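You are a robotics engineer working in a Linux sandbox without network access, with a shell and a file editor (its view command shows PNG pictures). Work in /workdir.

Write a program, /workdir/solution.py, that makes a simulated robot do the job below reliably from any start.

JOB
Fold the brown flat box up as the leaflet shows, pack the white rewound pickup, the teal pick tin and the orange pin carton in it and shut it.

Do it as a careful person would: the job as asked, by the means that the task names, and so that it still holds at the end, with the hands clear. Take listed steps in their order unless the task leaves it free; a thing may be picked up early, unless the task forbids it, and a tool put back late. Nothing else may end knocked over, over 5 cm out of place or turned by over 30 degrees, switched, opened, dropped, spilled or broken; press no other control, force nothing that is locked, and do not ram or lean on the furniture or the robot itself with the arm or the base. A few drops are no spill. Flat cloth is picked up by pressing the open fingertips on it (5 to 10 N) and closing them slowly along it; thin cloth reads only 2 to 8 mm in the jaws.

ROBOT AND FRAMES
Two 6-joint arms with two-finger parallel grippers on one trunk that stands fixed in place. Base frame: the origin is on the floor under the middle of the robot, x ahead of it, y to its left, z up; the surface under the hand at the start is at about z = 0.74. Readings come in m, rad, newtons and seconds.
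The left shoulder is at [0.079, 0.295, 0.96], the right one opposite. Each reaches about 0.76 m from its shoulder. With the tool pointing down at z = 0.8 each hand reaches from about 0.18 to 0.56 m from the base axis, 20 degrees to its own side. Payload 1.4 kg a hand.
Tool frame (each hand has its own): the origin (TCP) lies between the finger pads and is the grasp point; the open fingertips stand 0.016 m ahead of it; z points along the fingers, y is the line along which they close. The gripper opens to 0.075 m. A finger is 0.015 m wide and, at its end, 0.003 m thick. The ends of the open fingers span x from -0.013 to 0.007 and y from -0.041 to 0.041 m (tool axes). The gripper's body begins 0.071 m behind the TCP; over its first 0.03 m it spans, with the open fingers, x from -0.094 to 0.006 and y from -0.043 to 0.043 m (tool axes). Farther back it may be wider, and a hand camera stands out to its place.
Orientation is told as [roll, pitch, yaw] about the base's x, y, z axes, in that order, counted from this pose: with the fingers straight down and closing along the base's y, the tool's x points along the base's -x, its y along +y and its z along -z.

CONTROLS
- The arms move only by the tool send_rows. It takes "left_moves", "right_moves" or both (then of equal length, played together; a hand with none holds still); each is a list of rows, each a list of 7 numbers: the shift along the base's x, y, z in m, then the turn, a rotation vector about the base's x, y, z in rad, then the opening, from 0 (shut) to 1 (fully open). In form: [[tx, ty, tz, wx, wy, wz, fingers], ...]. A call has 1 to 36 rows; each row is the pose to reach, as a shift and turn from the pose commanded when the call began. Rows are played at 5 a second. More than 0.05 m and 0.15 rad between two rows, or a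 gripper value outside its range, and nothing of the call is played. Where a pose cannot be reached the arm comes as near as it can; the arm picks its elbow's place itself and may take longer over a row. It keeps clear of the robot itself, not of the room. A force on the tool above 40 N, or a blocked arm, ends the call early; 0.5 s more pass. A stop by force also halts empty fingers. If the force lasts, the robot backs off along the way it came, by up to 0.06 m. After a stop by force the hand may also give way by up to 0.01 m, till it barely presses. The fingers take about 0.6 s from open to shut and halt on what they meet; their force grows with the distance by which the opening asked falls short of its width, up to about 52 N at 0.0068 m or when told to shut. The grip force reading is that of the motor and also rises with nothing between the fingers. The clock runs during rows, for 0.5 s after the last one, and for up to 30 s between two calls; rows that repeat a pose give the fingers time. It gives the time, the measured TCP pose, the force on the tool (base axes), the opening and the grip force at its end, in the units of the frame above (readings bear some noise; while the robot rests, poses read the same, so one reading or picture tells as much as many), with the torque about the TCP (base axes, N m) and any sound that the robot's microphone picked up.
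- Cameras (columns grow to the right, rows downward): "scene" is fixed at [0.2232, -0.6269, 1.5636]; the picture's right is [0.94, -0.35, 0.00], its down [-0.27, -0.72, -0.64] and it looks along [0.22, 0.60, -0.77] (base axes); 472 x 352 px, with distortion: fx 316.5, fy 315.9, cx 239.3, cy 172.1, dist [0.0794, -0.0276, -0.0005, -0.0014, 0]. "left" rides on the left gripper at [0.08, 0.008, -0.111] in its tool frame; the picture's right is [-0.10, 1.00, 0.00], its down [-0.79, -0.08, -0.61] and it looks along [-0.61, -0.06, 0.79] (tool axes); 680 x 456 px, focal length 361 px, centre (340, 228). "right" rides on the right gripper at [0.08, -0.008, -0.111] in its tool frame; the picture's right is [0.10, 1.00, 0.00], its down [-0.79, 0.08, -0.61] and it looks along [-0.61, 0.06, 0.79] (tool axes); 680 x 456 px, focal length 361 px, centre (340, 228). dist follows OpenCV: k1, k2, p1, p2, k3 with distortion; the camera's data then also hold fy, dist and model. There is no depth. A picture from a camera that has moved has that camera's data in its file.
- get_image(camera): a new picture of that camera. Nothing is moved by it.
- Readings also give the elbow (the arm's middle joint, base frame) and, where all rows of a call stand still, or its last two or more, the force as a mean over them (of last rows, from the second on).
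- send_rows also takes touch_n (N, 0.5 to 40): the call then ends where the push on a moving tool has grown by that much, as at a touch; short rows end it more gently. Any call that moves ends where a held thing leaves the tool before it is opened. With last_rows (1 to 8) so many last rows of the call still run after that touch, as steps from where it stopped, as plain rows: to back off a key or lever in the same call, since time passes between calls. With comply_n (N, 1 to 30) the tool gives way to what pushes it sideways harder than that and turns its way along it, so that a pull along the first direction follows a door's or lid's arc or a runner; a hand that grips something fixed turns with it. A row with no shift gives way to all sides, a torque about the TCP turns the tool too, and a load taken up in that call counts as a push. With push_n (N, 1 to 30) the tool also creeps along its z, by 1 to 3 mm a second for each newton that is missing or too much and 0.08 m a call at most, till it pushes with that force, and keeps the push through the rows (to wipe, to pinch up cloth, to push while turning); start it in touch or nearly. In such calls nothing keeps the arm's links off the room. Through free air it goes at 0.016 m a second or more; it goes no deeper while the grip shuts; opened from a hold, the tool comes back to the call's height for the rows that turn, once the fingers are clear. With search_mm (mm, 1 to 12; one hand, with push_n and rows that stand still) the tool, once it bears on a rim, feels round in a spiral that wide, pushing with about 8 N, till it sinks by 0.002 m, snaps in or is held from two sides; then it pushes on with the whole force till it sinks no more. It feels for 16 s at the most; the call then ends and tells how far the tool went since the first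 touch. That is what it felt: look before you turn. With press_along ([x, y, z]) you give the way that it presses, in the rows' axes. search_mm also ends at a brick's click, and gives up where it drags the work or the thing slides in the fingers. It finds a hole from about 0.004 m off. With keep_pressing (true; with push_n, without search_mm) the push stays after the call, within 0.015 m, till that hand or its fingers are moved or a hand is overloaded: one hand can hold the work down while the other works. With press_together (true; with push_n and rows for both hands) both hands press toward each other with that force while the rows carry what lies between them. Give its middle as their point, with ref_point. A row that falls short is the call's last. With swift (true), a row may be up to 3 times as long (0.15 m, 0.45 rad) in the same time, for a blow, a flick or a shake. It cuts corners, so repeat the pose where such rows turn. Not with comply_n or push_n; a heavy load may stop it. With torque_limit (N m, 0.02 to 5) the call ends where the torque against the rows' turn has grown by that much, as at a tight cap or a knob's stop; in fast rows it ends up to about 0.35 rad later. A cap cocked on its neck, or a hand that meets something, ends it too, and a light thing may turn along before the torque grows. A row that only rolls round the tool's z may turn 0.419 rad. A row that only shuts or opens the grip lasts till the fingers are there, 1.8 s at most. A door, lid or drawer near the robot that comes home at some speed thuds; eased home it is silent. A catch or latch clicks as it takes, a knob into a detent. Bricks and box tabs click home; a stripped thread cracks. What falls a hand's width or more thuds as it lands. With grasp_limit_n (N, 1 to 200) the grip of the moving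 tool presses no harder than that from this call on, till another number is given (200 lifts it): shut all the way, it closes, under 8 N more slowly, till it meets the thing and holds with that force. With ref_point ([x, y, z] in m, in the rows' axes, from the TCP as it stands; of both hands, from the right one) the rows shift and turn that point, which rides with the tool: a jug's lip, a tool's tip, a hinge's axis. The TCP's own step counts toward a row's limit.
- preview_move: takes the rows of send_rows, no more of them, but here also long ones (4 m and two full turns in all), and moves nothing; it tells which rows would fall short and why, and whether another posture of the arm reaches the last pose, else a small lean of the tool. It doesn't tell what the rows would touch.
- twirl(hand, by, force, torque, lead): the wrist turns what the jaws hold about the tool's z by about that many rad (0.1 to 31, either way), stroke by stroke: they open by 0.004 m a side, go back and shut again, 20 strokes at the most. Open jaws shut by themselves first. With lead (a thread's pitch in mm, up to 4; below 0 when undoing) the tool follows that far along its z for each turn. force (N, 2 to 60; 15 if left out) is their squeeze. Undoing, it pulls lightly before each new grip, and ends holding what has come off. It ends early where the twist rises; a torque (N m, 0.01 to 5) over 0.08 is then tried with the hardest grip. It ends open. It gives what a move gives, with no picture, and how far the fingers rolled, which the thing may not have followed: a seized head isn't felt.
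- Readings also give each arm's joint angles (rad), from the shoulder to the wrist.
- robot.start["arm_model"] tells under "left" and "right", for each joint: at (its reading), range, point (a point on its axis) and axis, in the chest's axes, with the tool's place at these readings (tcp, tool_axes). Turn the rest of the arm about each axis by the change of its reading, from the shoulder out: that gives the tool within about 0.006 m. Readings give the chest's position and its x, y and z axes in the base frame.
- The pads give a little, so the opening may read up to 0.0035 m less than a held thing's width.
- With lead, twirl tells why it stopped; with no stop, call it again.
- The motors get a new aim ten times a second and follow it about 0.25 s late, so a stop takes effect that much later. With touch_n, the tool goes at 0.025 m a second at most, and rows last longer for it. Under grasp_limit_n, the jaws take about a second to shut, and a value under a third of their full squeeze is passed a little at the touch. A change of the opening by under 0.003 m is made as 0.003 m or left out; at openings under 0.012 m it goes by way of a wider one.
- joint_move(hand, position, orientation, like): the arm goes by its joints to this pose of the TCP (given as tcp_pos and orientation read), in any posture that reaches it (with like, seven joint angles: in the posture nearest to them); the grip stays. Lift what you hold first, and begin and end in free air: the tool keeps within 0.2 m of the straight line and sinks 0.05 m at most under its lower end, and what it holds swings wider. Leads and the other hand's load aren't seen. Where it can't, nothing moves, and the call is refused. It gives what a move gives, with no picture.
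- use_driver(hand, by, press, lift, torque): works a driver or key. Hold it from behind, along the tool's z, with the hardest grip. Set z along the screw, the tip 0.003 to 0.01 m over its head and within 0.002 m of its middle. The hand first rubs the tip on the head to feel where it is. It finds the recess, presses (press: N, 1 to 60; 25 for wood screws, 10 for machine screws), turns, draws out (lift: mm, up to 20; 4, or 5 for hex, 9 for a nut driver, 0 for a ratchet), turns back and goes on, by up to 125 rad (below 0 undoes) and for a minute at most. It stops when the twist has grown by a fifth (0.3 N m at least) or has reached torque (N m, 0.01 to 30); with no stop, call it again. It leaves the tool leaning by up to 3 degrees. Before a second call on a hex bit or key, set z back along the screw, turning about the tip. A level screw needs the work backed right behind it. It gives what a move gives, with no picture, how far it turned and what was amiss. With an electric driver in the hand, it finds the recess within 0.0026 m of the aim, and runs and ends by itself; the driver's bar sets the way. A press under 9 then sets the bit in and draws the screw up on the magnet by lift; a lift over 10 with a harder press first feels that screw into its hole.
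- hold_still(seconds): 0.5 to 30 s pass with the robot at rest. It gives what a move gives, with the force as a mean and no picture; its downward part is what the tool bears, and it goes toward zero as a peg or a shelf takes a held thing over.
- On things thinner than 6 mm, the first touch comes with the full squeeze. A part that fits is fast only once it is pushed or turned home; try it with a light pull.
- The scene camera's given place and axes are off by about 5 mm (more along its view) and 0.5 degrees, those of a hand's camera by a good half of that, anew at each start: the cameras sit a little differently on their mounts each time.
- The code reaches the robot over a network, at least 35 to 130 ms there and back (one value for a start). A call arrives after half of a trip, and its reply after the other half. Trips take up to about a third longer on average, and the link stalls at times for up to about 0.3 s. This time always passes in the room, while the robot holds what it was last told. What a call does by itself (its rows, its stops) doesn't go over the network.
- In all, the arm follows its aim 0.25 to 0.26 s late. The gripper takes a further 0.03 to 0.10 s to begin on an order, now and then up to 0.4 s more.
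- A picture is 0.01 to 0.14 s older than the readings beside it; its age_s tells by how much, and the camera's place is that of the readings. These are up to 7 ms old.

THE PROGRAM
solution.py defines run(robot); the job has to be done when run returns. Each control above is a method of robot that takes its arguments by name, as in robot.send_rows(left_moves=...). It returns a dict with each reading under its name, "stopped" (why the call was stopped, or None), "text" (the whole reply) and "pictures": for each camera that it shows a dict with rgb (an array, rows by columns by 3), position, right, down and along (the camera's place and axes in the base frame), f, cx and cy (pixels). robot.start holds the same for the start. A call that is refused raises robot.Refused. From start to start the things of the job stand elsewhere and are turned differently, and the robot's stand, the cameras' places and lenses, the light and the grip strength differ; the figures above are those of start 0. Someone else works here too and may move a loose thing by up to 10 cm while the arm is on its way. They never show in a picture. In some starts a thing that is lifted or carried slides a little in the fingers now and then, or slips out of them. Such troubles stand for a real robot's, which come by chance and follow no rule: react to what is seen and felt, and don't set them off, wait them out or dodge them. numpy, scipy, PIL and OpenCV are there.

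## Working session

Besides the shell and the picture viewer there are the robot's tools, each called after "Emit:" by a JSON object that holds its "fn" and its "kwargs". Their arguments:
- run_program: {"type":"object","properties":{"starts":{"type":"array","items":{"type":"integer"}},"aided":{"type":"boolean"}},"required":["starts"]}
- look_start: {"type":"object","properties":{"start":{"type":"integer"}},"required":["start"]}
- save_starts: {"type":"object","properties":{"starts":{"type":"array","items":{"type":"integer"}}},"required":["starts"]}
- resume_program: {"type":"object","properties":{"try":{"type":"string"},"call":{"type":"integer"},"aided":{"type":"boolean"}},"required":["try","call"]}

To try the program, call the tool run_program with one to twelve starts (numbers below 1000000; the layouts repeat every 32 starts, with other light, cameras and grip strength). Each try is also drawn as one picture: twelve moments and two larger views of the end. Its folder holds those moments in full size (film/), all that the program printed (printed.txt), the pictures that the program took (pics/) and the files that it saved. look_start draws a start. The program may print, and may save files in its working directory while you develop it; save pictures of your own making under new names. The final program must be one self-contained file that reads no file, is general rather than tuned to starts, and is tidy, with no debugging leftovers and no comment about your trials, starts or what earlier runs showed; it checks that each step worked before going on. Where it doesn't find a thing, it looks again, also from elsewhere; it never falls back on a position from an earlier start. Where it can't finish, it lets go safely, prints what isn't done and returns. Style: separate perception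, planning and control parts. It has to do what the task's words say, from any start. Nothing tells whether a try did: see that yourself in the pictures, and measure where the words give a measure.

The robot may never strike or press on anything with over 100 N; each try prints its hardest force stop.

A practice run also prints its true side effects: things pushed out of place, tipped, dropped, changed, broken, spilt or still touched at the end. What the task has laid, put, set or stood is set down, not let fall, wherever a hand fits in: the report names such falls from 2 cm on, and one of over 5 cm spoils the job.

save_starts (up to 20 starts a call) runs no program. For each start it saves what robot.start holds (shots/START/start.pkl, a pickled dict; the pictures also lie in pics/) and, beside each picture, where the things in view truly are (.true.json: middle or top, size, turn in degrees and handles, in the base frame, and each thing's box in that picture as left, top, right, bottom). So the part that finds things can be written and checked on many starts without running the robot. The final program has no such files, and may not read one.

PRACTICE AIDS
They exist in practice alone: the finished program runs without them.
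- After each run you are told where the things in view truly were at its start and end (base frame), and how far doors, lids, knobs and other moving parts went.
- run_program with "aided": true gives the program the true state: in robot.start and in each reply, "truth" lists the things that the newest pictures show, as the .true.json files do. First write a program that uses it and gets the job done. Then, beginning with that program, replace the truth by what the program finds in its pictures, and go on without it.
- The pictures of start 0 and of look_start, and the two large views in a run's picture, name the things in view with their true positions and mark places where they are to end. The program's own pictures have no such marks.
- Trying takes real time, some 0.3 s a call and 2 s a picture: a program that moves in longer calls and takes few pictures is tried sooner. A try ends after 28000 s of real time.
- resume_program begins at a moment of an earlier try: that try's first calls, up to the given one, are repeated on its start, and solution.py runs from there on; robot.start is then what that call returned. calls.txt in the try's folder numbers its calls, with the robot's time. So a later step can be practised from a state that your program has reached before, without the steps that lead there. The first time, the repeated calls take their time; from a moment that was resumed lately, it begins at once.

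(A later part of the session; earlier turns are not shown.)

```bash
cd /workdir; cat dev/p3_job.py | sed -n 361,700p
```

```text
    def rear_finger(self, tip, tilt, width, effort=(0.0, 0.0, 0.0)):
        return self.site.way((self.side * 12, *tip[1:]), self.side * 90, (self.side * 22, 0), effort, width,
                             -self.side * width / 2, tilt)

    def pushed_over(self, back, lid, flap, push=0.0, gap=0.0):
        """The rear finger behind the lid, with the flap between the open jaws."""
        slope = back + lid
        tilt = np.interp(slope, [45, 80, 115, 148], [22, 10, 10, -8])
        ridge, end = (folded(name, (0, y, 0), back=back, lid=lid, flap=flap) for name, y in (("lid", 202.6), ("flap", 238.2)))
        behind = np.array([0, *cos_sin(tilt)])
        tip = ridge - np.interp(slope, [100, 145], [16, 42]) * np.array([0, *cos_sin(max(slope, 90 + tilt))])
        tip += (max((end - tip) @ behind, 0.0) + gap) * behind
        c, s = cos_sin(slope)
        bite = np.interp(slope, [50, 80], [2.0, 0.0]) * (gap == 0)
        return self.rear_finger(tip, tilt, 75, np.array([0, -push * s, push * c]) - bite * behind)

    def pushed_back(self, back, lid, flap, push=0.0, gap=0.0):
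        """The shut fingers in front of the lid: on the flap's end while that overhangs, then at its foot."""
        foot, end = (folded(name, (0, y, 3), back=back, lid=lid, flap=flap) for name, y in (("lid", 190), ("flap", 238.2)))
        ahead, (c, s) = -np.array([0, *cos_sin(18)]), cos_sin(back + lid)
        _, y, z = foot + (max((end - foot) @ ahead, 0.0) + gap) * ahead
        return self.site.way((self.side * 30, y, z), self.side * 90, (self.side * 22, 0), (0, push * s, -push * c), tilt=32)

    def touched(self, arm):
        """The lid's angle and the spot on it, judged by the rear fingertip that rests there."""
        _, y, z = self.site.tip_of(arm, -self.side * arm.width / MM / 2) - folded("lid", (0, 99.8, 1.5), back=UPRIGHT)
        radius = np.hypot(y, z)
        return np.arctan2(z, y) / DEG + 1.5 / radius / DEG - UPRIGHT, 99.8 + radius

    def pressed(self, spot, lid, tilt, width, effort=(0.0, 0.0)):
        """The rear fingertip on a spot of the lid."""
        return self.rear_finger(folded("lid", (0, spot, 0), back=UPRIGHT, lid=lid), tilt, width, (0, *effort))

    def tucking(self, spot, lid, flap, inward, lever=28.0):
        """The rear fingertip holds the lid down while the front one pushes the flap in, so far from its crease."""
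        _, behind, above = (folded("flap", (0, 202.6 + lever, 0), back=UPRIGHT, lid=lid, flap=flap)
                            - folded("lid", (0, spot, 0), back=UPRIGHT, lid=lid))
        return self.pressed(spot, lid, -np.arctan2(above, -behind) / DEG, min(np.hypot(behind, above), OPENING / MM),
                            (inward, -1.5))

    def lag(self, arm):
        """The way from the fingertips to their aim."""
        return (apply(arm.aim, TIP) - apply(arm.tool, TIP)) @ self.site.box[:3, :3] / MM


def key_ways(step, site, hand):
    """The waypoints that bound what the working hand does in a step."""
    if step.endswith(" edge"):
        flap = Flap(site, hand, step.split()[0])
        return [flap.sliding(flap.BESIDE, -2, 0, 9), flap.sliding(0, 0, flap.press, 9), flap.caught((flap.edge, -1.5), 45)]
    if step in Flap.KINDS:
        flap = Flap(site, hand, step)
        return [flap.sliding(flap.BESIDE, 25), flap.way(-flap.depth - 10, 4, 28), flap.on_face(130), flap.on_face(flap.peak, 14)]
    if step == "front ear":
        return ([ear_way(site, hand, "front", angle) for angle in (-54, -20, 20, 72)] + [ear_grip(site, hand, 50, 68)]
                + [ear_grip(Site(site.box), hand, angle, 14) for angle in (78, 150)])
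    if step == "back ear":
        return [ear_way(site, hand, "back", angle) for angle in (-50, 0, 60, 100, 143)]
    front, lid = Front(site, hand), Lid(site, hand)
    if step == "catch":
        return [front.sliding(front.BESIDE, -2, 0, 9), front.sliding(front.BESIDE, 60), front.sliding(0, 0, front.press, 3),
                front.caught(14, 0), front.caught(45, 0), front.caught(86, 0)]
    if step == "roll":
        return [front.pushed_up(33), front.pushed_up(60), front.rolled(50, 0), front.astride(20, 0, 20),
                front.on_top(46, 22)]
    if step == "back":
        return [lid.by_wing(0, 34), lid.by_wing(50, 0), lid.by_wing(102, 0), lid.by_flap(44, 0, 66, 72, 70),
                lid.by_flap(44, 0, 46, 72), lid.by_flap(34, 0, Lid.FLAP_PEAK, 0)]
    if step == "shut":
        return [lid.pushed_over(41, 0, 68, gap=14), lid.pushed_over(90, 12, 68), lid.pushed_over(90, 56, 68),
                lid.tucking(162, 56, 118, 0, 34), lid.tucking(162, 76, 118, 0), lid.pressed(165, 90, -7, 62)]
    return [carrying_way(site, hand, 22, 40)]


def holding_ways(step, site, hand):
    return [clamp_way(site, hand, 16, 30)] if step == "back" else [Hold(site, hand, step).down()]


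class Role:
    """What one hand has to reach in a step, and the extra leans with which the step still works."""

    HOLDING = [(out, lean) for out in (0, 5) for lean in (0, -8, 8, -16, 14, -24)]
    EASES = {  # step: leans outward and toward the lid, perhaps with a shift, and how much they bother
        "side": ([(0, lean) for lean in (0, -8, 8, -16, 16, -24, 24, -32)], 0.5),
        "side edge": ([(0, lean) for lean in (0, -8, -16, -24, -32)], 0.4),
        "wing": ([(0, lean) for lean in (0, -7, 8, -13, 16)], 0.5),
        "wing edge": ([(0, lean) for lean in (0, -7, 8, -13, 16)], 0.5),
        "front ear": ([(0, 0), (0, -7), (0, 7), (7, 0), (0, -13), (7, -7), (0, 12), (0, 17)], 1.0),
        "back ear": ([(0, 0), (0, -7), (7, 0), (0, -13), (7, -7), (7, -14)], 2.0),
        "catch": ([(0, lean) for lean in (0, 7, -8, -15)], 1.5),
        "roll": ([(0, 0), (7, 0), (-7, 0)], 1.5),
        "carry": ([(0, lean) for lean in (0, -8, 8, -16, 16, -24, 24, -32)], 0.15),
        "hold": (HOLDING, 0.25),
        "side hold": (HOLDING + [(-10, lean, shift) for lean in (0, 14, 22) for shift in (25, 45)], 0.25),
    }

    def __init__(self, step, hand, holding=False):
        kind = step if not holding or step in ("back", "shut") else "side hold" if step == "side" else "hold"
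        eases, bother = self.EASES.get(kind, ([(0, 0)], 0))
        self.hand, self.eases = hand, np.array([(*ease, 0)[:3] for ease in eases]) * (SIDE_OF[hand], 1, 1)
        self.bother = bother * dot(self.eases, self.eases) / 100
        ways = [(holding_ways if holding else key_ways)(step, Site(np.eye(4), ease), hand) for ease in self.eases]
        self.poses = np.array([[way.pose for way in some] + [way.strained() for way in some if way.effort.any()]
                               for some in ways])
        self.widths = np.array([way.width for way in ways[0]] + [way.width for way in ways[0] if way.effort.any()])
        points = np.concatenate([apply(way.pose, hand_points(way.width)) for way in ways[0]])
        outside = (np.abs(points[:, 0]) > 0.09) | (np.abs(points[:, 1] - 0.04) > 0.14)
        self.points = np.r_[[[0, 0, 0.1]], lowest_of(points[outside & (points[:, 2] < 0.13)], 12 * MM)]

    def costs(self, chains, boxes):
        """For each pose of the box and each lean, how awkward the role is."""
        slack = chains[self.hand].slack(boxes[:, None, None] @ self.poses, self.widths).min(-1)
        return self.bother + shortfall(slack, 12 * MM)

    def site(self, chains, *boxes):
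        return Site(boxes[0], self.eases[self.costs(chains, np.array(boxes)).max(0).argmin()])


def shortfall(margin, wanted):
    return (np.maximum(wanted - margin, 0) / (4 * MM)) ** 2


def lowest_of(points, cell):
    points = points[points[:, 2].argsort()]
    return points[np.unique(np.round(points[:, :2] / cell), axis=0, return_index=True)[1]]


@lru_cache(None)
def roles_of(step, hand):
    """The working hand's role in a step and the other hand's; for a flat panel also that of catching its edge."""
    roles = [Role(step, hand)] + ([] if step == "carry" else [Role(step, OTHER[hand], True)])
    return roles + ([Role(step + " edge", hand)] if step in Flap.KINDS else [])


def box_points(angles, spacing):
    """Points all over the box's panels, in its frame."""
    frames, points = panel_frames({name: angle * DEG for name, angle in angles.items()}), []
    for name, panel in PANELS.items():
        low, high = panel.outline.min(0) / MM, panel.outline.max(0) / MM
        grid = block((*low, 1.5), (*high, 1.5), spacing)
        middle = panel.outline.mean(0)
        points.append(apply(frames[name], grid[within(middle + 1.001 * (panel.outline - middle), grid)]))
    return np.concatenate(points)


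class Layout:
    """What lies round the box, and where the box should lie so that the arms can do the steps to come."""

    ITEM_HEIGHT = 18 * MM
    CARRY_COST = 6.0
    BEAM = 0.17
    LIFT, CANT = 34.0, 10.0

    def __init__(self, chains, table, items, berth=0.0):
        self.chains, self.table = chains, table
        self.to_fixed = (distance_transform_edt(~table.taken) - distance_transform_edt(table.taken)) * table.CELL
        self.to_items = np.min([np.ones(table.taken.shape)] + [ITEMS[name].distance(apply(inverse(place), table.ground)) - berth
                                                              for name, place in items.items()], 0)

    def room(self, frames, points):
        """For each frame, how far its points stay from the items and from all else, which slopes up from its foot."""
        placed = frames[:, :3, :3] @ points.T + frames[:, :3, 3:]
        cells = tuple(np.moveaxis(self.table.cells(placed.swapaxes(1, 2)), -1, 0))
        over = placed[:, 2] - TABLE_Z - self.ITEM_HEIGHT
        return np.minimum(self.to_fixed[cells] + np.maximum(over, 0) / 2, np.maximum(self.to_items[cells], over)).min(1)

    def step_costs(self, boxes, steps, hand):
        return sum(role.costs(self.chains, boxes).min(1) + shortfall(self.room(boxes, role.points), 8 * MM)
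                   for step in steps for role in roles_of(step, hand))

    def first_hand(self, box):
        """The hand that can best fold a side where the blank lies, and then move the blank by it."""
        if box[0, 1] > 0:
            return min(HANDS, key=lambda hand: self.step_costs(box[None], ("side", "carry"), hand)[0])
        return min(HANDS, key=lambda hand: self.step_costs(facing(box)[None], ("side",), hand)[0] + self.best_turn(box, hand)[0])

    def lying_costs(self, boxes, outline):
        """The box has to lie clear of other things, with its whole floor on the table."""
        corners = boxes[:, 0] @ np.array([(96.5, -56.6, 0, 1000), (-96.5, -56.6, 0, 1000)]).T * MM
        return shortfall(corners.min(1) - self.table.edge, 2 * MM) + shortfall(self.room(boxes, outline), 13 * MM)

    def stage_costs(self, boxes, stages):
        """Each stage is some steps and the hands of which one is to do them. Later ones count less."""
        costs = [np.min([self.step_costs(boxes, steps, hand) for hand in hands], 0) for steps, hands in stages]
        return costs[0] + 0.5 * sum(np.minimum(cost, 2 * self.CARRY_COST) for cost in costs[1:])

    def carry_costs(self, box, boxes, hand):
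        grip = roles_of("carry", hand)[0]
        way = np.linalg.norm(boxes[:, :2, 3] - box[:2, 3], axis=1) + 0.15 * np.linalg.norm(boxes[:, 0, :2] - box[0, :2], axis=1)
        return np.maximum(grip.costs(self.chains, boxes), grip.costs(self.chains, box[None])).min(1) + way / 0.04

    def best_place(self, box, angles, stages, carriers):
        """The pose to take the box to and the hand that does it, or None if it lies well enough."""
        outline = lowest_of(box_points(angles, 10), 16 * MM)
        staying = (self.lying_costs(box[None], outline) + self.stage_costs(box[None], stages))[0]
        if staying < self.CARRY_COST:
            return None
        best = np.array([0.38, box[1, 3], -90 * DEG])
        for spacing, counts in (((0.02, 0.02, 10 * DEG), (6, 7, 5)), ((0.007, 0.007, 3 * DEG), (2, 2, 2))):
            grid = np.meshgrid(*[np.arange(-count, count + 1) for count in counts])
            places = best + np.stack(grid, -1).reshape(-1, 3) * spacing
            boxes = np.array([on_table(*place) for place in places])
            costs = self.lying_costs(boxes, outline)
            chosen = costs < max(25, np.sort(costs)[20])
            places, boxes = places[chosen], boxes[chosen]
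            carrying = np.array([self.carry_costs(box, boxes, hand) for hand in carriers])
            costs = costs[chosen] + self.stage_costs(boxes, stages) + carrying.min(0) + self.CARRY_COST
            best = places[costs.argmin()]
        return (on_table(*best), carriers[carrying[:, costs.argmin()].argmin()]) if costs.min() < staying else None

    def best_turn(self, box, hand):
        """How a hand swings a blank that lies the wrong way round over the items, ten degrees at a time.

        Gives how awkward that is, and the sites on the way.
        """
        outline = lowest_of(box_points({OTHER[hand] + " side": 90}, 10), 16 * MM)
        middle, lift = np.array([0, 45 * MM, 0]), pose(self.LIFT * MM * Z)
        start = apply(box, middle)[:2]
        spots = start + np.array(list(product(np.arange(-0.14, 0.17, 0.014), np.arange(-0.14, 0.15, 0.02))))
        strides = (np.linalg.norm(spots[:, None] - spots, axis=-1) / 0.035) ** 2
        eases = np.array(list(product([0], range(-24, 25, 8), (-25, 0, 25))))
        grips = np.array([lifting_way(Site(np.eye(4), ease), hand, 22, 0, self.CANT).pose for ease in eases])
        totals = (shortfall(self.chains[hand].slack(box @ grips, 40 * MM), 12 * MM) + 0.002 * eases[:, 1] ** 2
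                  + (np.linalg.norm(spots - start, axis=1)[:, None] / 0.02) ** 2)
        trail, ends = [], []
        for turned in range(0, 200, 10):
            boxes = np.array([on_table(*spot, yaw_of(box) + SIDE_OF[hand] * turned * DEG) for spot in spots]) @ pose(-middle)
            to_robot = (boxes[:, 0, :3] @ outline.T).min(1) + boxes[:, 0, 3] - self.BEAM
            coming = totals[None] + strides[..., None]
            trail.append((boxes, coming.argmin(1)))
            totals = (coming.min(1) + 0.4 * shortfall(self.chains[hand].slack(lift @ boxes[:, None] @ grips), 10 * MM)
                      + shortfall(np.minimum(self.room(lift @ boxes, outline), to_robot), 12 * MM)[:, None])
            if boxes[0, 0, 1] > 0.5:
                lying = self.lying_costs(boxes, outline) + roles_of("carry", OTHER[hand])[0].costs(self.chains, boxes).min(1)
                costs = totals + 2 * lying[:, None] - 4 * boxes[0, 0, 1]
                ends.append((costs.min(), len(trail), *np.unravel_index(costs.argmin(), costs.shape)))
        cost, count, spot, ease = min(ends)
        sites = []
        for boxes, came_from in trail[count - 1::-1]:
            sites.insert(0, Site(boxes[spot], eases[ease]))
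            spot = came_from[spot, ease]
        return cost, [Site(box, eases[ease])] + sites


def out_of_the_way(name, place):
    """Whether an item, at a place in the box's frame, leaves room for the lid's wings and flap."""
    x, y, _ = apply(place, ITEMS[name].coloured).T / MM
    return np.abs(x).max() < 84 and -38 < y.min() and y.max() < 54


class Packing:
    """How a hand takes an item from where it lies to a place in the box."""

    PLACES = {"carton": (-12, 5), "tin": (46, 4), "pickup": (-56, 6)}
    TIP_HEIGHT = 4 * MM
    PUT_PLAY = 8 * MM

    def __init__(self, layout, box, angles, name, place, packed):
        self.layout, self.box, self.name, self.item, self.place = layout, box, name, ITEMS[name], place
        walls = box_points(angles, 3)
        others = [apply(box @ place, ITEMS[other].surface()) for other, place in packed.items()]
        self.obstacles = cKDTree(np.concatenate([apply(box, walls[walls[:, 2] > 2 * CARD])] + others))
        self.inside = over_floor(box, place[:3, 3])
        self.pick_play = 14 * MM if self.inside else 26 * MM
        self.slot = self.free_slot()

    def free_slot(self):
        """The item's own place, or as near to it as the other items allow."""
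        x, y = self.PLACES[self.name]
        shifts = np.arange(-120, 121, 4)
        slots = np.array([pose(np.array([x + shift, y, 3]) * MM, turn(90 * DEG * Z)) for shift in shifts])
        gaps = self.obstacles.query([apply(self.box @ slot, self.item.surface()) for slot in slots])[0].min(1)
        fits = [out_of_the_way(self.name, slot) for slot in slots]
        return self.box @ slots[np.where(fits, shortfall(gaps, 14 * MM) + np.abs(shifts) / 20, np.inf).argmin()]

    def grasps(self):
        """The ways to hold the item: how awkward each is, the opening, and the tool's poses that are alike."""
        round_item = self.item.length == self.item.width
        for across, width in [(0, self.item.width)] + [(90, self.item.length)] * (self.name == "carton"):
            for lean, cant in product((0, 10, 18, 26, 35, -10), (0, -7, 7)):
                tool = hand_pose(self.TIP_HEIGHT * Z, 0.0, (-lean * DEG, cant * DEG))
                turns = np.arange(across, 360, 20 if round_item else 180) * DEG
                yield ((lean / 20) ** 2 + (cant / 4) ** 2 + across / 90, width * MM,
                       np.array([pose(rotation=turn(angle * Z)) @ tool for angle in turns]))

    def clearance(self, tools, points):
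        placed = (tools[:, :3, :3] @ points.T + tools[:, :3, 3:]).swapaxes(1, 2)
        gaps = self.obstacles.query(placed, distance_upper_bound=20 * MM)[0].min(1) - CARD / 2
        return np.minimum(gaps, self.layout.room(tools, points))

    def pose_costs(self, hand, tools, width, wanted):
        chain = self.layout.chains[hand]
        costs = shortfall(np.minimum(chain.slack(tools, width), chain.slack(pose(60 * MM * Z) @ tools, width)), 12 * MM)
        reached = costs < 10
        points = hand_points(width)
        costs[reached] += 3 * shortfall(np.minimum(*(self.clearance(pose(height * MM * Z) @ tools[reached], points)
                                                     for height in (0, 45))), wanted)
        rest = ready_way(self.box, hand).pose[:3, 0]
        return np.where(reached, costs + 0.5 * (1 - tools[:, :3, 0] @ rest), np.inf)

    def routes(self, hand, pick, put):
        """Ways from pick to put, the lowest first."""
        if self.inside:
            yield from ([pose(height * MM * Z) @ tool for tool in (pick, put)] for height in (12, 28))
            return
        beside = apply(self.box, np.array([SIDE_OF[hand] * 175, -10, 0]) * MM)
        for (low, high), turned in product(((28, 58), (60, 60), (125, 125)), (0.5, 0.0, 1.0)):
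            via = blend(pick, put, turned)
            via[:3, 3] += beside + (self.TIP_HEIGHT + high * MM) * Z - apply(via, TIP)
            yield [pose(low * MM * Z) @ pick, via, pose((high * MM - CARD) * Z) @ put]

    def is_clear(self, hand, route, put, width):
        points = np.r_[hand_points(width), apply(inverse(put) @ self.slot, self.item.surface())]
        tools = np.array([blend(a, b, share) for a, b in zip(route, route[1:]) for share in np.linspace(0, 1, 10)])
        return self.layout.chains[hand].slack(tools, width).min() > 0 and self.clearance(tools, points).min() > 6 * MM

    def plan(self):
        """The hand, the item's width in it, the tool's poses at both ends and the route between them; or None."""
        options = []
        for hand, (bother, width, tools) in product(HANDS, self.grasps()):
            picks, puts = self.place @ tools, self.slot @ tools
            pick_costs = self.pose_costs(hand, picks, min(width + self.pick_play, OPENING), 8 * MM)
            if np.isfinite(pick_costs).any():
                put_costs = self.pose_costs(hand, puts, width + self.PUT_PLAY, 7 * MM)
                options += [(bother + pick_costs[i] + put_costs[k], hand, width, picks[i], puts[k])
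                            for i in pick_costs.argsort()[:2] for k in put_costs.argsort()[:2]]
        for cost, hand, width, pick, put in sorted(options, key=lambda option: option[0])[:25]:
            for route in self.routes(hand, pick, put) if cost < 40 else ():
                if self.is_clear(hand, route, put, width):
                    self.cost = cost  # DEV
                    return hand, width, pick, put, route
        return None
```

```bash
cd /workdir; cat dev/p4_run.py | sed -n 1,380p
```

```text
from p3_job import *  # DEV
# ============================================================================
# The job, step by step
# ============================================================================

ATTEMPTS = 7
SET_TIME = 4.5
FULL_GRIP = 200
ALL_ROUND = np.arange(0, 360, 5)
LATCHED = {"left side": 90, "right side": 90, "left front ear": 90, "right front ear": 90,
           "front": 89.5, "top": 81, "inner": 98}
SPRUNG_OPEN = {"back": 48, "lid": 48, "flap": 66}
VIEWS = {"side": (70, 0, 150), "ears": (70, 0, 150), "catch": (70, -60, 165), "roll": (70, -60, 165),
         "wing": (70, 120, 150), "back": (110, 100, 185), "shut": (120, 0, 170)}
FOLDS = {  # step: for each of its folds, the angles that it may have and those at which it is done
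    "side": {"{} side": ((0, 120), (78, 112)), "{} front ear": ((-60, 10), (-60, 10)), "{} back ear": ((-60, 10), (-60, 10))},
    "ears": {"{} side": ((60, 112), (82, 112)), "{} front ear": ((-60, 110), (76, 104)), "{} back ear": ((-60, 110), (79, 104))},
    "catch": {"front": ((0, 80), (36, 95))},
    "roll": {"front": ((0, 100), (82, 100)), "top": ((0, 100), (65, 100)), "inner": ((0, 110), (60, 110))},
    "wing": {"{} wing": ((0, 124), (86, 124))},
    "back": {"back": ((0, 70), (30, 70)), "lid": ((-12, 20), (-20, 32)), "flap": ((0, 100), (52, 100))},
    "shut": {"back": ((20, 92), (80, 100)), "lid": ((-10, 96), (82, 110))},
}


def apart(first, second):
    """How far two poses of the box differ at its ends."""
    return np.linalg.norm(first[:2, 3] - second[:2, 3]) + 0.12 * abs(wrap(yaw_of(first) - yaw_of(second)))


class Job:
    def __init__(self, robot):
        self.rig = Rig(robot)
        self.chains = {hand: arm.chain for hand, arm in self.rig.arms.items()}
        self.box, self.table = None, None
        self.angles, self.last_seen, self.items, self.packed = {}, {}, {}, {}
        self.stages, self.tried = [], defaultdict(list)
        self.latched = self.lid_creased = False

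    def note(self, *args):  # DEV
        pass  # DEV

    def ck(self, *args):  # DEV
        pass  # DEV

    def record(self, *args):  # DEV
        pass  # DEV

    @property
    def layout(self):
        return Layout(self.chains, self.table, self.items)

    def own(self, hand):
        """The box's end that lies at a hand's side; and the other way round."""
        return hand if self.box[0, 1] > 0 else OTHER[hand]

    # ---- Looking

    def survey(self):
        """Finds the blank, and from close views of it how each arm's true pose differs from its readings."""
        rig = self.rig
        shots = [rig.shot_of(camera, picture) for camera, picture in rig.robot.start["pictures"].items()]
        rig.move(**{hand: [parked(hand)] for hand in HANDS}, step=0.045)
        for _ in range(ATTEMPTS):
            fits = self.view_blank(search_box(shots, on_table(0.4, 0.03, 0.0), {}, 0.26, ALL_ROUND, 0.006))
            self.box = calibrate(rig, [fit for fit in fits if fit.share > 0.6 and fit.count > 50])
            print("fits", [(fit.count, round(fit.share, 2)) for fit in fits])  # DEV
            if self.box is not None:
                break
            shots = [rig.look("scene")] + [fit.shot for fit in fits[-6:]]
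        else:
            raise GiveUp("the flat box isn't to be found")
        print("box", self.box[:2, 3] / MM, yaw_of(self.box) / DEG)  # DEV
        shots = [fit.shot for fit in fits]
        for shot in shots:
            shot.camera = rig.arms[shot.hand].true_camera(shot)
        for name in ITEMS:
            if not self.spot(name, shots):
                self.find(name)
        self.table = Table(shots, self.box, self.items)
        print("items", {name: (place[:2, 3] / MM).round() for name, place in self.items.items()}, self.table.edge)  # DEV

    def view_blank(self, guess):
        """Fits the flat blank to pictures from several postures of each arm."""
        fits = []
        for hand in HANDS:
            for view in survey_views(self.chains[hand], hand, guess[:2, 3]):
                self.rig.move(**{hand: [view]}, step=0.04, rest=1)
                shot = self.rig.look(hand)
                fit = fit_blank(shot, search_box([shot], guess, {}, 0.05, np.arange(-12, 13, 2)))
                if fit.share < 0.6:
                    fit = max(fit, fit_blank(shot, search_box([shot], guess, {}, 0.14, ALL_ROUND, 0.006)), key=BoxFit.merit)
                if fit.share > 0.8:
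                    guess = on_table(*fit.box[:2, 3], yaw_of(fit.box))
                fits.append(fit)
            self.rig.move(**{hand: [parked(hand)]}, step=0.04)
        return fits

    def spot(self, name, shots):
        """Notes where an item lies, if the pictures show it within the arms' reach."""
        sightings = [sighting for shot in shots for sighting in sight(shot, name, self.box)
                     if sighting.pose[0, 3] < 0.78 and abs(sighting.pose[1, 3]) < 0.44]
        if sightings:
            self.items[name] = min(sightings, key=lambda sighting: sighting.doubt).pose
        return bool(sightings)

    def find(self, name):
        """Looks over the table for an item."""
        for point in search_points(self.items.get(name, self.box)[:3, 3]) + [self.box[:3, 3]]:
            hand = min(HANDS, key=lambda hand: np.linalg.norm((point - self.chains[hand].points[0])[:2]))
            self.park(OTHER[hand])
            self.rig.fly({hand: table_view(self.chains[hand], hand, point)}, rest=1)
            if self.spot(name, [self.rig.look(hand)]):
                return
        raise GiveUp(f"the {name} isn't to be found")

    def inspect(self, hand, step, doubts=None):
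        """Looks across the box and reads its pose and its folds anew, from another view if the first is poor."""
        doubts = {name: span for name, span in (doubts or {}).items() if not (self.latched and name in LATCHED)}
        loose = [name for name in self.angles if not (self.latched and name in LATCHED)]
        spot, guesses = np.array(VIEWS[step]), [self.last_seen] + [{**self.angles, **SPRUNG_OPEN}] * ("lid" in doubts)
        for looker, shift in ((hand, (0, 0, 0)), (hand, (40, 0, 60)), (OTHER[hand], (20, 0, 40))):
            if looker != hand:
                self.stand_by(hand)
            view = box_view(self.chains[looker], looker, self.box, spot + shift, OPENING * (step == "shut"))
            self.rig.fly({looker: view}, rest=1, grip=FULL_GRIP)
            shot = self.rig.look(looker)
            fit = read_box(shot, self.box, self.angles, loose, doubts)
            for angles in guesses:
                if (fit.share < 0.9 or "lid" in doubts) and angles != self.angles:
                    fit = max(fit, read_box(shot, self.box, angles, loose, doubts), key=BoxFit.merit)
            self.record(step, loose, doubts, fit)  # DEV
            if looker != hand:
                self.stand_by(looker)
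            if fit.count >= 40 and fit.share >= 0.55:
                break
        else:
            raise GiveUp("the box isn't to be seen")
        self.box = on_table(*fit.box[:2, 3], yaw_of(fit.box))
        self.angles.update({name: fit.angles[name] / DEG for name in doubts})
        self.last_seen = dict(self.angles)
        for name in list(self.items):
            self.spot(name, [shot])
        return shot

    def doubts(self, hand, step):
        """The folds that a step works on, with the angles that they may have."""
        spans = {name.format(self.own(hand)): span for name, (span, _) in FOLDS[step].items()}
        return {**spans, "lid": (-10, 70)} if step == "back" and self.lid_creased else spans

    def lacking(self, hand, step):
        """The folds of a step that aren't as they should be."""
        wanted = {name.format(self.own(hand)): span for name, (_, span) in FOLDS[step].items()}
        return [name for name, (low, high) in wanted.items() if not low <= self.angles.get(name, 0) <= high]

    # ---- Getting ready for a step

    def stand_by(self, *hands):
        self.rig.fly({hand: Way(within_reach(self.chains[hand], ready_way(self.box, hand).pose, parked(hand).pose))
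                      for hand in hands})

    def park(self, *hands):
        self.rig.fly({hand: parked(hand) for hand in hands})

    def withdraw(self):
        """Lets go of whatever the hands hold or press, and takes them clear of the box."""
        rig = self.rig
        widths = {hand: min(arm.width + 14 * MM, OPENING) if arm.width > 1.5 * MM else 0.0 for hand, arm in rig.arms.items()}
        rig.move(**{hand: [Way(arm.tool, arm.grip * OPENING)] for hand, arm in rig.arms.items()}, strict=False)
        rig.move(**{hand: [Way(None, widths[hand])] for hand in HANDS}, rest=2, grip=FULL_GRIP, strict=False)
        for hand, arm in rig.arms.items():
            below = TABLE_Z + 0.13 - apply(arm.tool, TIP)[2]
            if below > 0:
                back = backed_off(Way(arm.tool), 25)
                rig.move(**{hand: [back, raised(back, max(below / MM - 20, 0))]}, step=0.015, strict=False)
        self.stand_by(*HANDS)

    def sites(self, step, hand):
        print("  eases", step, [(role.site(self.chains, facing(self.box)).ease.tolist(), round(role.costs(self.chains, facing(self.box)[None]).min(), 1)) for role in roles_of(step, hand)])  # DEV
        return [role.site(self.chains, facing(self.box)) for role in roles_of(step, hand)]

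    def arrange(self, stages, berth=0.0):
        """Takes the box to where some stages are within reach, with a berth round the items, unless it lies well enough."""
        carriers = [hand for hand in HANDS if 70 < self.angles.get(hand + " side", 0) < 115]
        if carriers and self.box[0, 1] < 0.45:
            self.turn_round(OTHER[carriers[0]])
        layout = Layout(self.chains, self.table, self.items, berth)
        move = layout.best_place(self.box, self.angles, stages, carriers) if carriers else None
        if move:
            self.stand_by(*HANDS)
            self.carry(*move)

    def carry(self, goal, hand):
        """Draws the box over the mat by a standing side."""
        rig, grip = self.rig, roles_of("carry", hand)[0]
        print("carry", hand, goal[:2, 3] / MM, yaw_of(goal) / DEG)  # DEV
        self.inspect(hand, "side")
        site = grip.site(self.chains, self.box, goal)
        rig.move(**{hand: [carrying_way(site, hand, height, 40) for height in (110, 70, 22)]})
        rig.move(**{hand: [carrying_way(site, hand, 22, 0)]}, rest=3, grip=25)
        self.note("gripped", hand)  # DEV
        sites = [Site(blend(self.box, goal, share), site.ease) for share in np.linspace(0, 1, 7)]
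        rig.move(**{hand: [carrying_way(site, hand, 27, 0) for site in sites] + [carrying_way(sites[-1], hand, 22, 0)]},
                 step=0.012, swing=0.06, rest=1)
        self.note("drawn", hand)  # DEV
        rig.move(**{hand: [carrying_way(sites[-1], hand, height, 36) for height in (22, 22, 110)]}, grip=FULL_GRIP)
        self.box = goal
        self.stand_by(hand)

    def turn_round(self, hand):
        """Lifts a blank that lies the wrong way round by its standing side, and sets it down with the lid away."""
        rig, side = self.rig, SIDE_OF[hand]
        self.park(OTHER[hand])
        self.inspect(hand, "side")
        self.ck("turn")  # DEV
        first, *sites = self.layout.best_turn(self.box, hand)[1]
        rig.move(**{hand: [lifting_way(first, hand, height, 40) for height in (110, 70, 22)]})
        rig.move(**{hand: [lifting_way(first, hand, 22)]}, rest=3, grip=40)
        self.note("gripped", hand)  # DEV
        held = inverse(lifting_way(first, hand, 22).pose) @ self.box
        try:
            rig.move(**{hand: [lifting_way(site, hand, 27) for site in (first, sites[0])]}, step=0.012, retries=0)
            rig.move(**{hand: [lifting_way(sites[0], hand, 22 + Layout.LIFT, 0, Layout.CANT)]}, step=0.012, swing=0.06, retries=0, rest=2)  # DEV
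            self.note("lifted", hand)  # DEV
            rig.move(**{hand: [lifting_way(site, hand, 22 + Layout.LIFT, 0, Layout.CANT) for site in sites]},
                     step=0.012, swing=0.06, retries=0)
            self.note("turned", hand)  # DEV
            rig.move(**{hand: [lifting_way(sites[-1], hand, 22)]}, step=0.008, retries=0, rest=1)
        finally:
            place = rig.arms[hand].tool @ held
            self.box = on_table(*place[:2, 3], yaw_of(place))
        self.note("down", hand)  # DEV
        rig.move(**{hand: [lifting_way(sites[-1], hand, height, 36) for height in (22, 22, 110)]}, grip=FULL_GRIP)
        self.stand_by(hand)

    def approach(self, step, ends, in_doubt):
        """Sees to it that the box lies where a step can be done, and gives the hand for it, which has had a look."""
        steps = self.stages[0][0]
        for _ in range(ATTEMPTS):
            self.arrange([(steps, ends), *self.stages[1:]])
            layout, before = self.layout, self.box
            hand = min(map(self.own, ends), key=lambda hand: layout.step_costs(facing(before)[None], steps, hand)[0])
            self.stand_by(OTHER[hand])
            self.inspect(hand, step, self.doubts(hand, step) if in_doubt else {})
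            if apart(before, self.box) < 15 * MM:
                break
        return hand

    # ---- Folding

    def touch_mat(self, hand, panel, hold):
        """Sets the fingertips down beside a panel. Its site takes on the height at which this hand finds the mat.

        Gives the height that they have in it, which is below zero where the panel overhangs the table.
        """
        rig, arm = self.rig, self.rig.arms[hand]
        touch = [panel.sliding(panel.BESIDE, -2, 0, down) for down in (0, 9, 9, 3)]
        rig.move(**{hand: [panel.sliding(panel.BESIDE, 100), panel.sliding(panel.BESIDE, 12)], hold.hand: [hold.over(100), hold.over(12)]})
        rig.move(**{hand: touch, hold.hand: hold.set_down()[2:]}, step=0.008)
        self.note("touch", hand)  # DEV
        height = panel.tip(arm)[2]
        if height > 7:
            raise Setback("the fingertips came down on something")
        if apply(panel.site.box, panel.tip(arm) * MM)[0] < self.table.edge + 4 * MM:
            return height
        if height < -3:
            rig.move(**{hand: [raised(way, height) for way in touch[1:]]})
            self.note("touch2", hand)  # DEV
        panel.site = panel.site.lifted(panel.tip(arm)[2])
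        return 0.0

    def meet_edge(self, hand, panel, hold):
        """Slides the fingertips over the mat against a flat panel's edge.

        Friction may leave them high on the edge, so they ease off and press down once more before they bite.
        """
        rig, arm = self.rig, self.rig.arms[hand]
        height, press = self.touch_mat(hand, panel, hold), panel.press
        counter = hold.down(-0.5 * press * panel.inward[:2])
        rig.move(**{hand: [panel.sliding(panel.BESIDE, height, 0, 0.15 * press), panel.sliding(6, height, 3, 0.2 * press),
                           panel.sliding(0, height, press, 0.35 * press)], hold.hand: [hold.down()] * 2 + [counter]}, step=0.005)
        self.note("push", hand)  # DEV
        for down in (0.15 * press, -1, -4):
            if panel.gap(arm) > 3:
                rig.move(**{hand: [panel.sliding(0, height, press, down)]})
                self.note("eased", hand)  # DEV
        if abs(panel.gap(arm)) > 7:
            raise Setback("the fingertips didn't meet the edge")
        rig.move(**{hand: [panel.sliding(0, height, *effort) for effort in ((2, 1), (2, 9), (press, 9), (press, 3))]})
        self.note("bite", hand)  # DEV
        if abs(panel.gap(arm)) > 7:
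            raise Setback("the fingertips rode over the edge")

    def catch_flap(self, hand, flap):
        """Lifts a flat panel by the friction on its edge. Gives the angle at which it will rest."""
        rig, arm = self.rig, self.rig.arms[hand]
        start, aim = flap.place_of(arm), 0.0
        for _ in range(7):
            short = flap.CATCH - flap.turned(start, arm)
            if short > 3:
                stride = max(short / 2, 5)
                rig.move(**{hand: [flap.caught(start, angle) for angle in steps(aim, aim + stride, 4)[1:]]}, rest=1)
                aim += stride
                self.note(f"caught {aim:.0f} {flap.turned(start, arm):.0f}", hand)  # DEV
        if not 30 < flap.turned(start, arm) < 80:
            raise Setback("the fingertips lost the edge")
        return 0.47 * flap.turned(start, arm)

    def fold_flap(self, hand, kind):
        """Creases a flat side or wing far past upright, so that it springs back to upright."""
        site, held, at_edge = self.sites(kind, hand)
        rig, flat, hold, end = self.rig, Flap(at_edge, hand, kind), Hold(held, OTHER[hand], kind), self.own(hand)
        rest = self.angles.get(f"{end} {kind}", 0)
        if rest < 12:
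            self.meet_edge(hand, flat, hold)
            rest = self.catch_flap(hand, flat)
        else:
            self.touch_mat(hand, flat, hold)
        flap = Flap(Site(flat.site.box, site.ease), hand, kind)
        rig.move(**{hand: [flat.sliding(flat.BESIDE, 0.6 * flat.depth), *flap.hook_and_turn(rest)], hold.hand: [hold.down()]}, step=0.012)
        self.note("peak", hand)  # DEV
        rig.wait(SET_TIME)
        rig.move(**{hand: flap.let_back()})
        rig.move(**{hold.hand: [hold.over(2), hold.over(85)]})
        self.stand_by(hold.hand)
        self.angles[f"{end} {kind}"] = 0.58 * flap.peak
        if kind == "side":
            self.angles.update({end + " front ear": -42, end + " back ear": -42})

    def turn_ears(self, hand):
        rig, side, lacking = self.rig, SIDE_OF[hand], self.lacking(hand, "ears")
        if hand + " front ear" in lacking:
            site, held = self.sites("front ear", hand)
            hold, angle = Hold(held, OTHER[hand], "front ear"), self.angles[hand + " front ear"]
            rig.move(**{hand: [site.way((side * 125, -70, 100))], hold.hand: hold.set_down()})
            if angle < 12:
                self.push_ear(site, hand, "front", angle - 12, 72, 10)
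            self.twist_ear(site, hand, np.clip(angle, 50, 70))
            rig.move(**{hand: [site.way((side * 125, 0, 85))], hold.hand: [hold.over(2), hold.over(70)]})
        site, held = self.sites("back ear", hand)
        hold = Hold(held, OTHER[hand], "back ear")
        rig.move(**{hand: [site.way((side * 125, 0, 85))], hold.hand: hold.set_down()})
        if hand + " back ear" in lacking:
            self.push_ear(site, hand, "back", self.angles[hand + " back ear"] - 12, 145, 86)
        nudge = [site.against(hand + " side", {hand + " side": angle}, (side * 128, 0), 0, (side * 20, 0), push)
                 for angle, push in ((70, 0), (94, 1.5))]
        rig.move(**{hand: [raised(nudge[0], 45), *nudge, nudge[1], nudge[0], raised(nudge[0], 50)]}, step=0.02)
        rig.move(**{hold.hand: [hold.over(2), hold.over(85)]})
        self.stand_by(hold.hand)
        self.angles.update({hand + " side": 90, hand + " front ear": 86, hand + " back ear": 84})

    def push_ear(self, site, hand, end, first, peak, last):
        start = ear_way(site, hand, end, first)
        self.rig.move(**{hand: [raised(start, 50), start] + [ear_way(site, hand, end, angle, 1.4)
                                                              for angle in steps(first + 10, peak, 14)]})
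        self.note(end, hand)  # DEV
        self.rig.wait(SET_TIME - 1)
        back = [ear_way(site, hand, end, angle) for angle in steps(peak - 15, last, 20)]
        self.rig.move(**{hand: back + [raised(back[-1], 50)]})

    def twist_ear(self, site, hand, first):
        """Takes a front ear that is part way in between the jaws, and creases it far past square.

        A hand that has to lean at first takes a new, upright grip on the way.
        """
        rig, start, upright = self.rig, ear_grip(site, hand, first, 68), Site(site.box)
        rig.move(**{hand: [raised(start, 55), start]})
        self.note("astride", hand)  # DEV
        rig.move(**{hand: [ear_grip(site, hand, first)]}, rest=3, grip=14)
        self.note("ear held", hand)  # DEV
        if site.ease[1] > 0:
            rig.move(**{hand: [ear_grip(site, hand, angle) for angle in steps(first, 78, 8)]
                        + [ear_grip(site, hand, 78, 14)] * 2 + [ear_grip(upright, hand, 78, 14)]})
            rig.move(**{hand: [ear_grip(upright, hand, 78)]}, rest=3)
            self.note("held anew", hand)  # DEV
            first = 78
        rig.move(**{hand: [ear_grip(upright, hand, angle) for angle in steps(first + 7, 152, 9)]})
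        self.note("twisted", hand)  # DEV
        rig.wait(SET_TIME - 1)
        rig.move(**{hand: [ear_grip(upright, hand, angle) for angle in steps(140, 87, 12)]})
```

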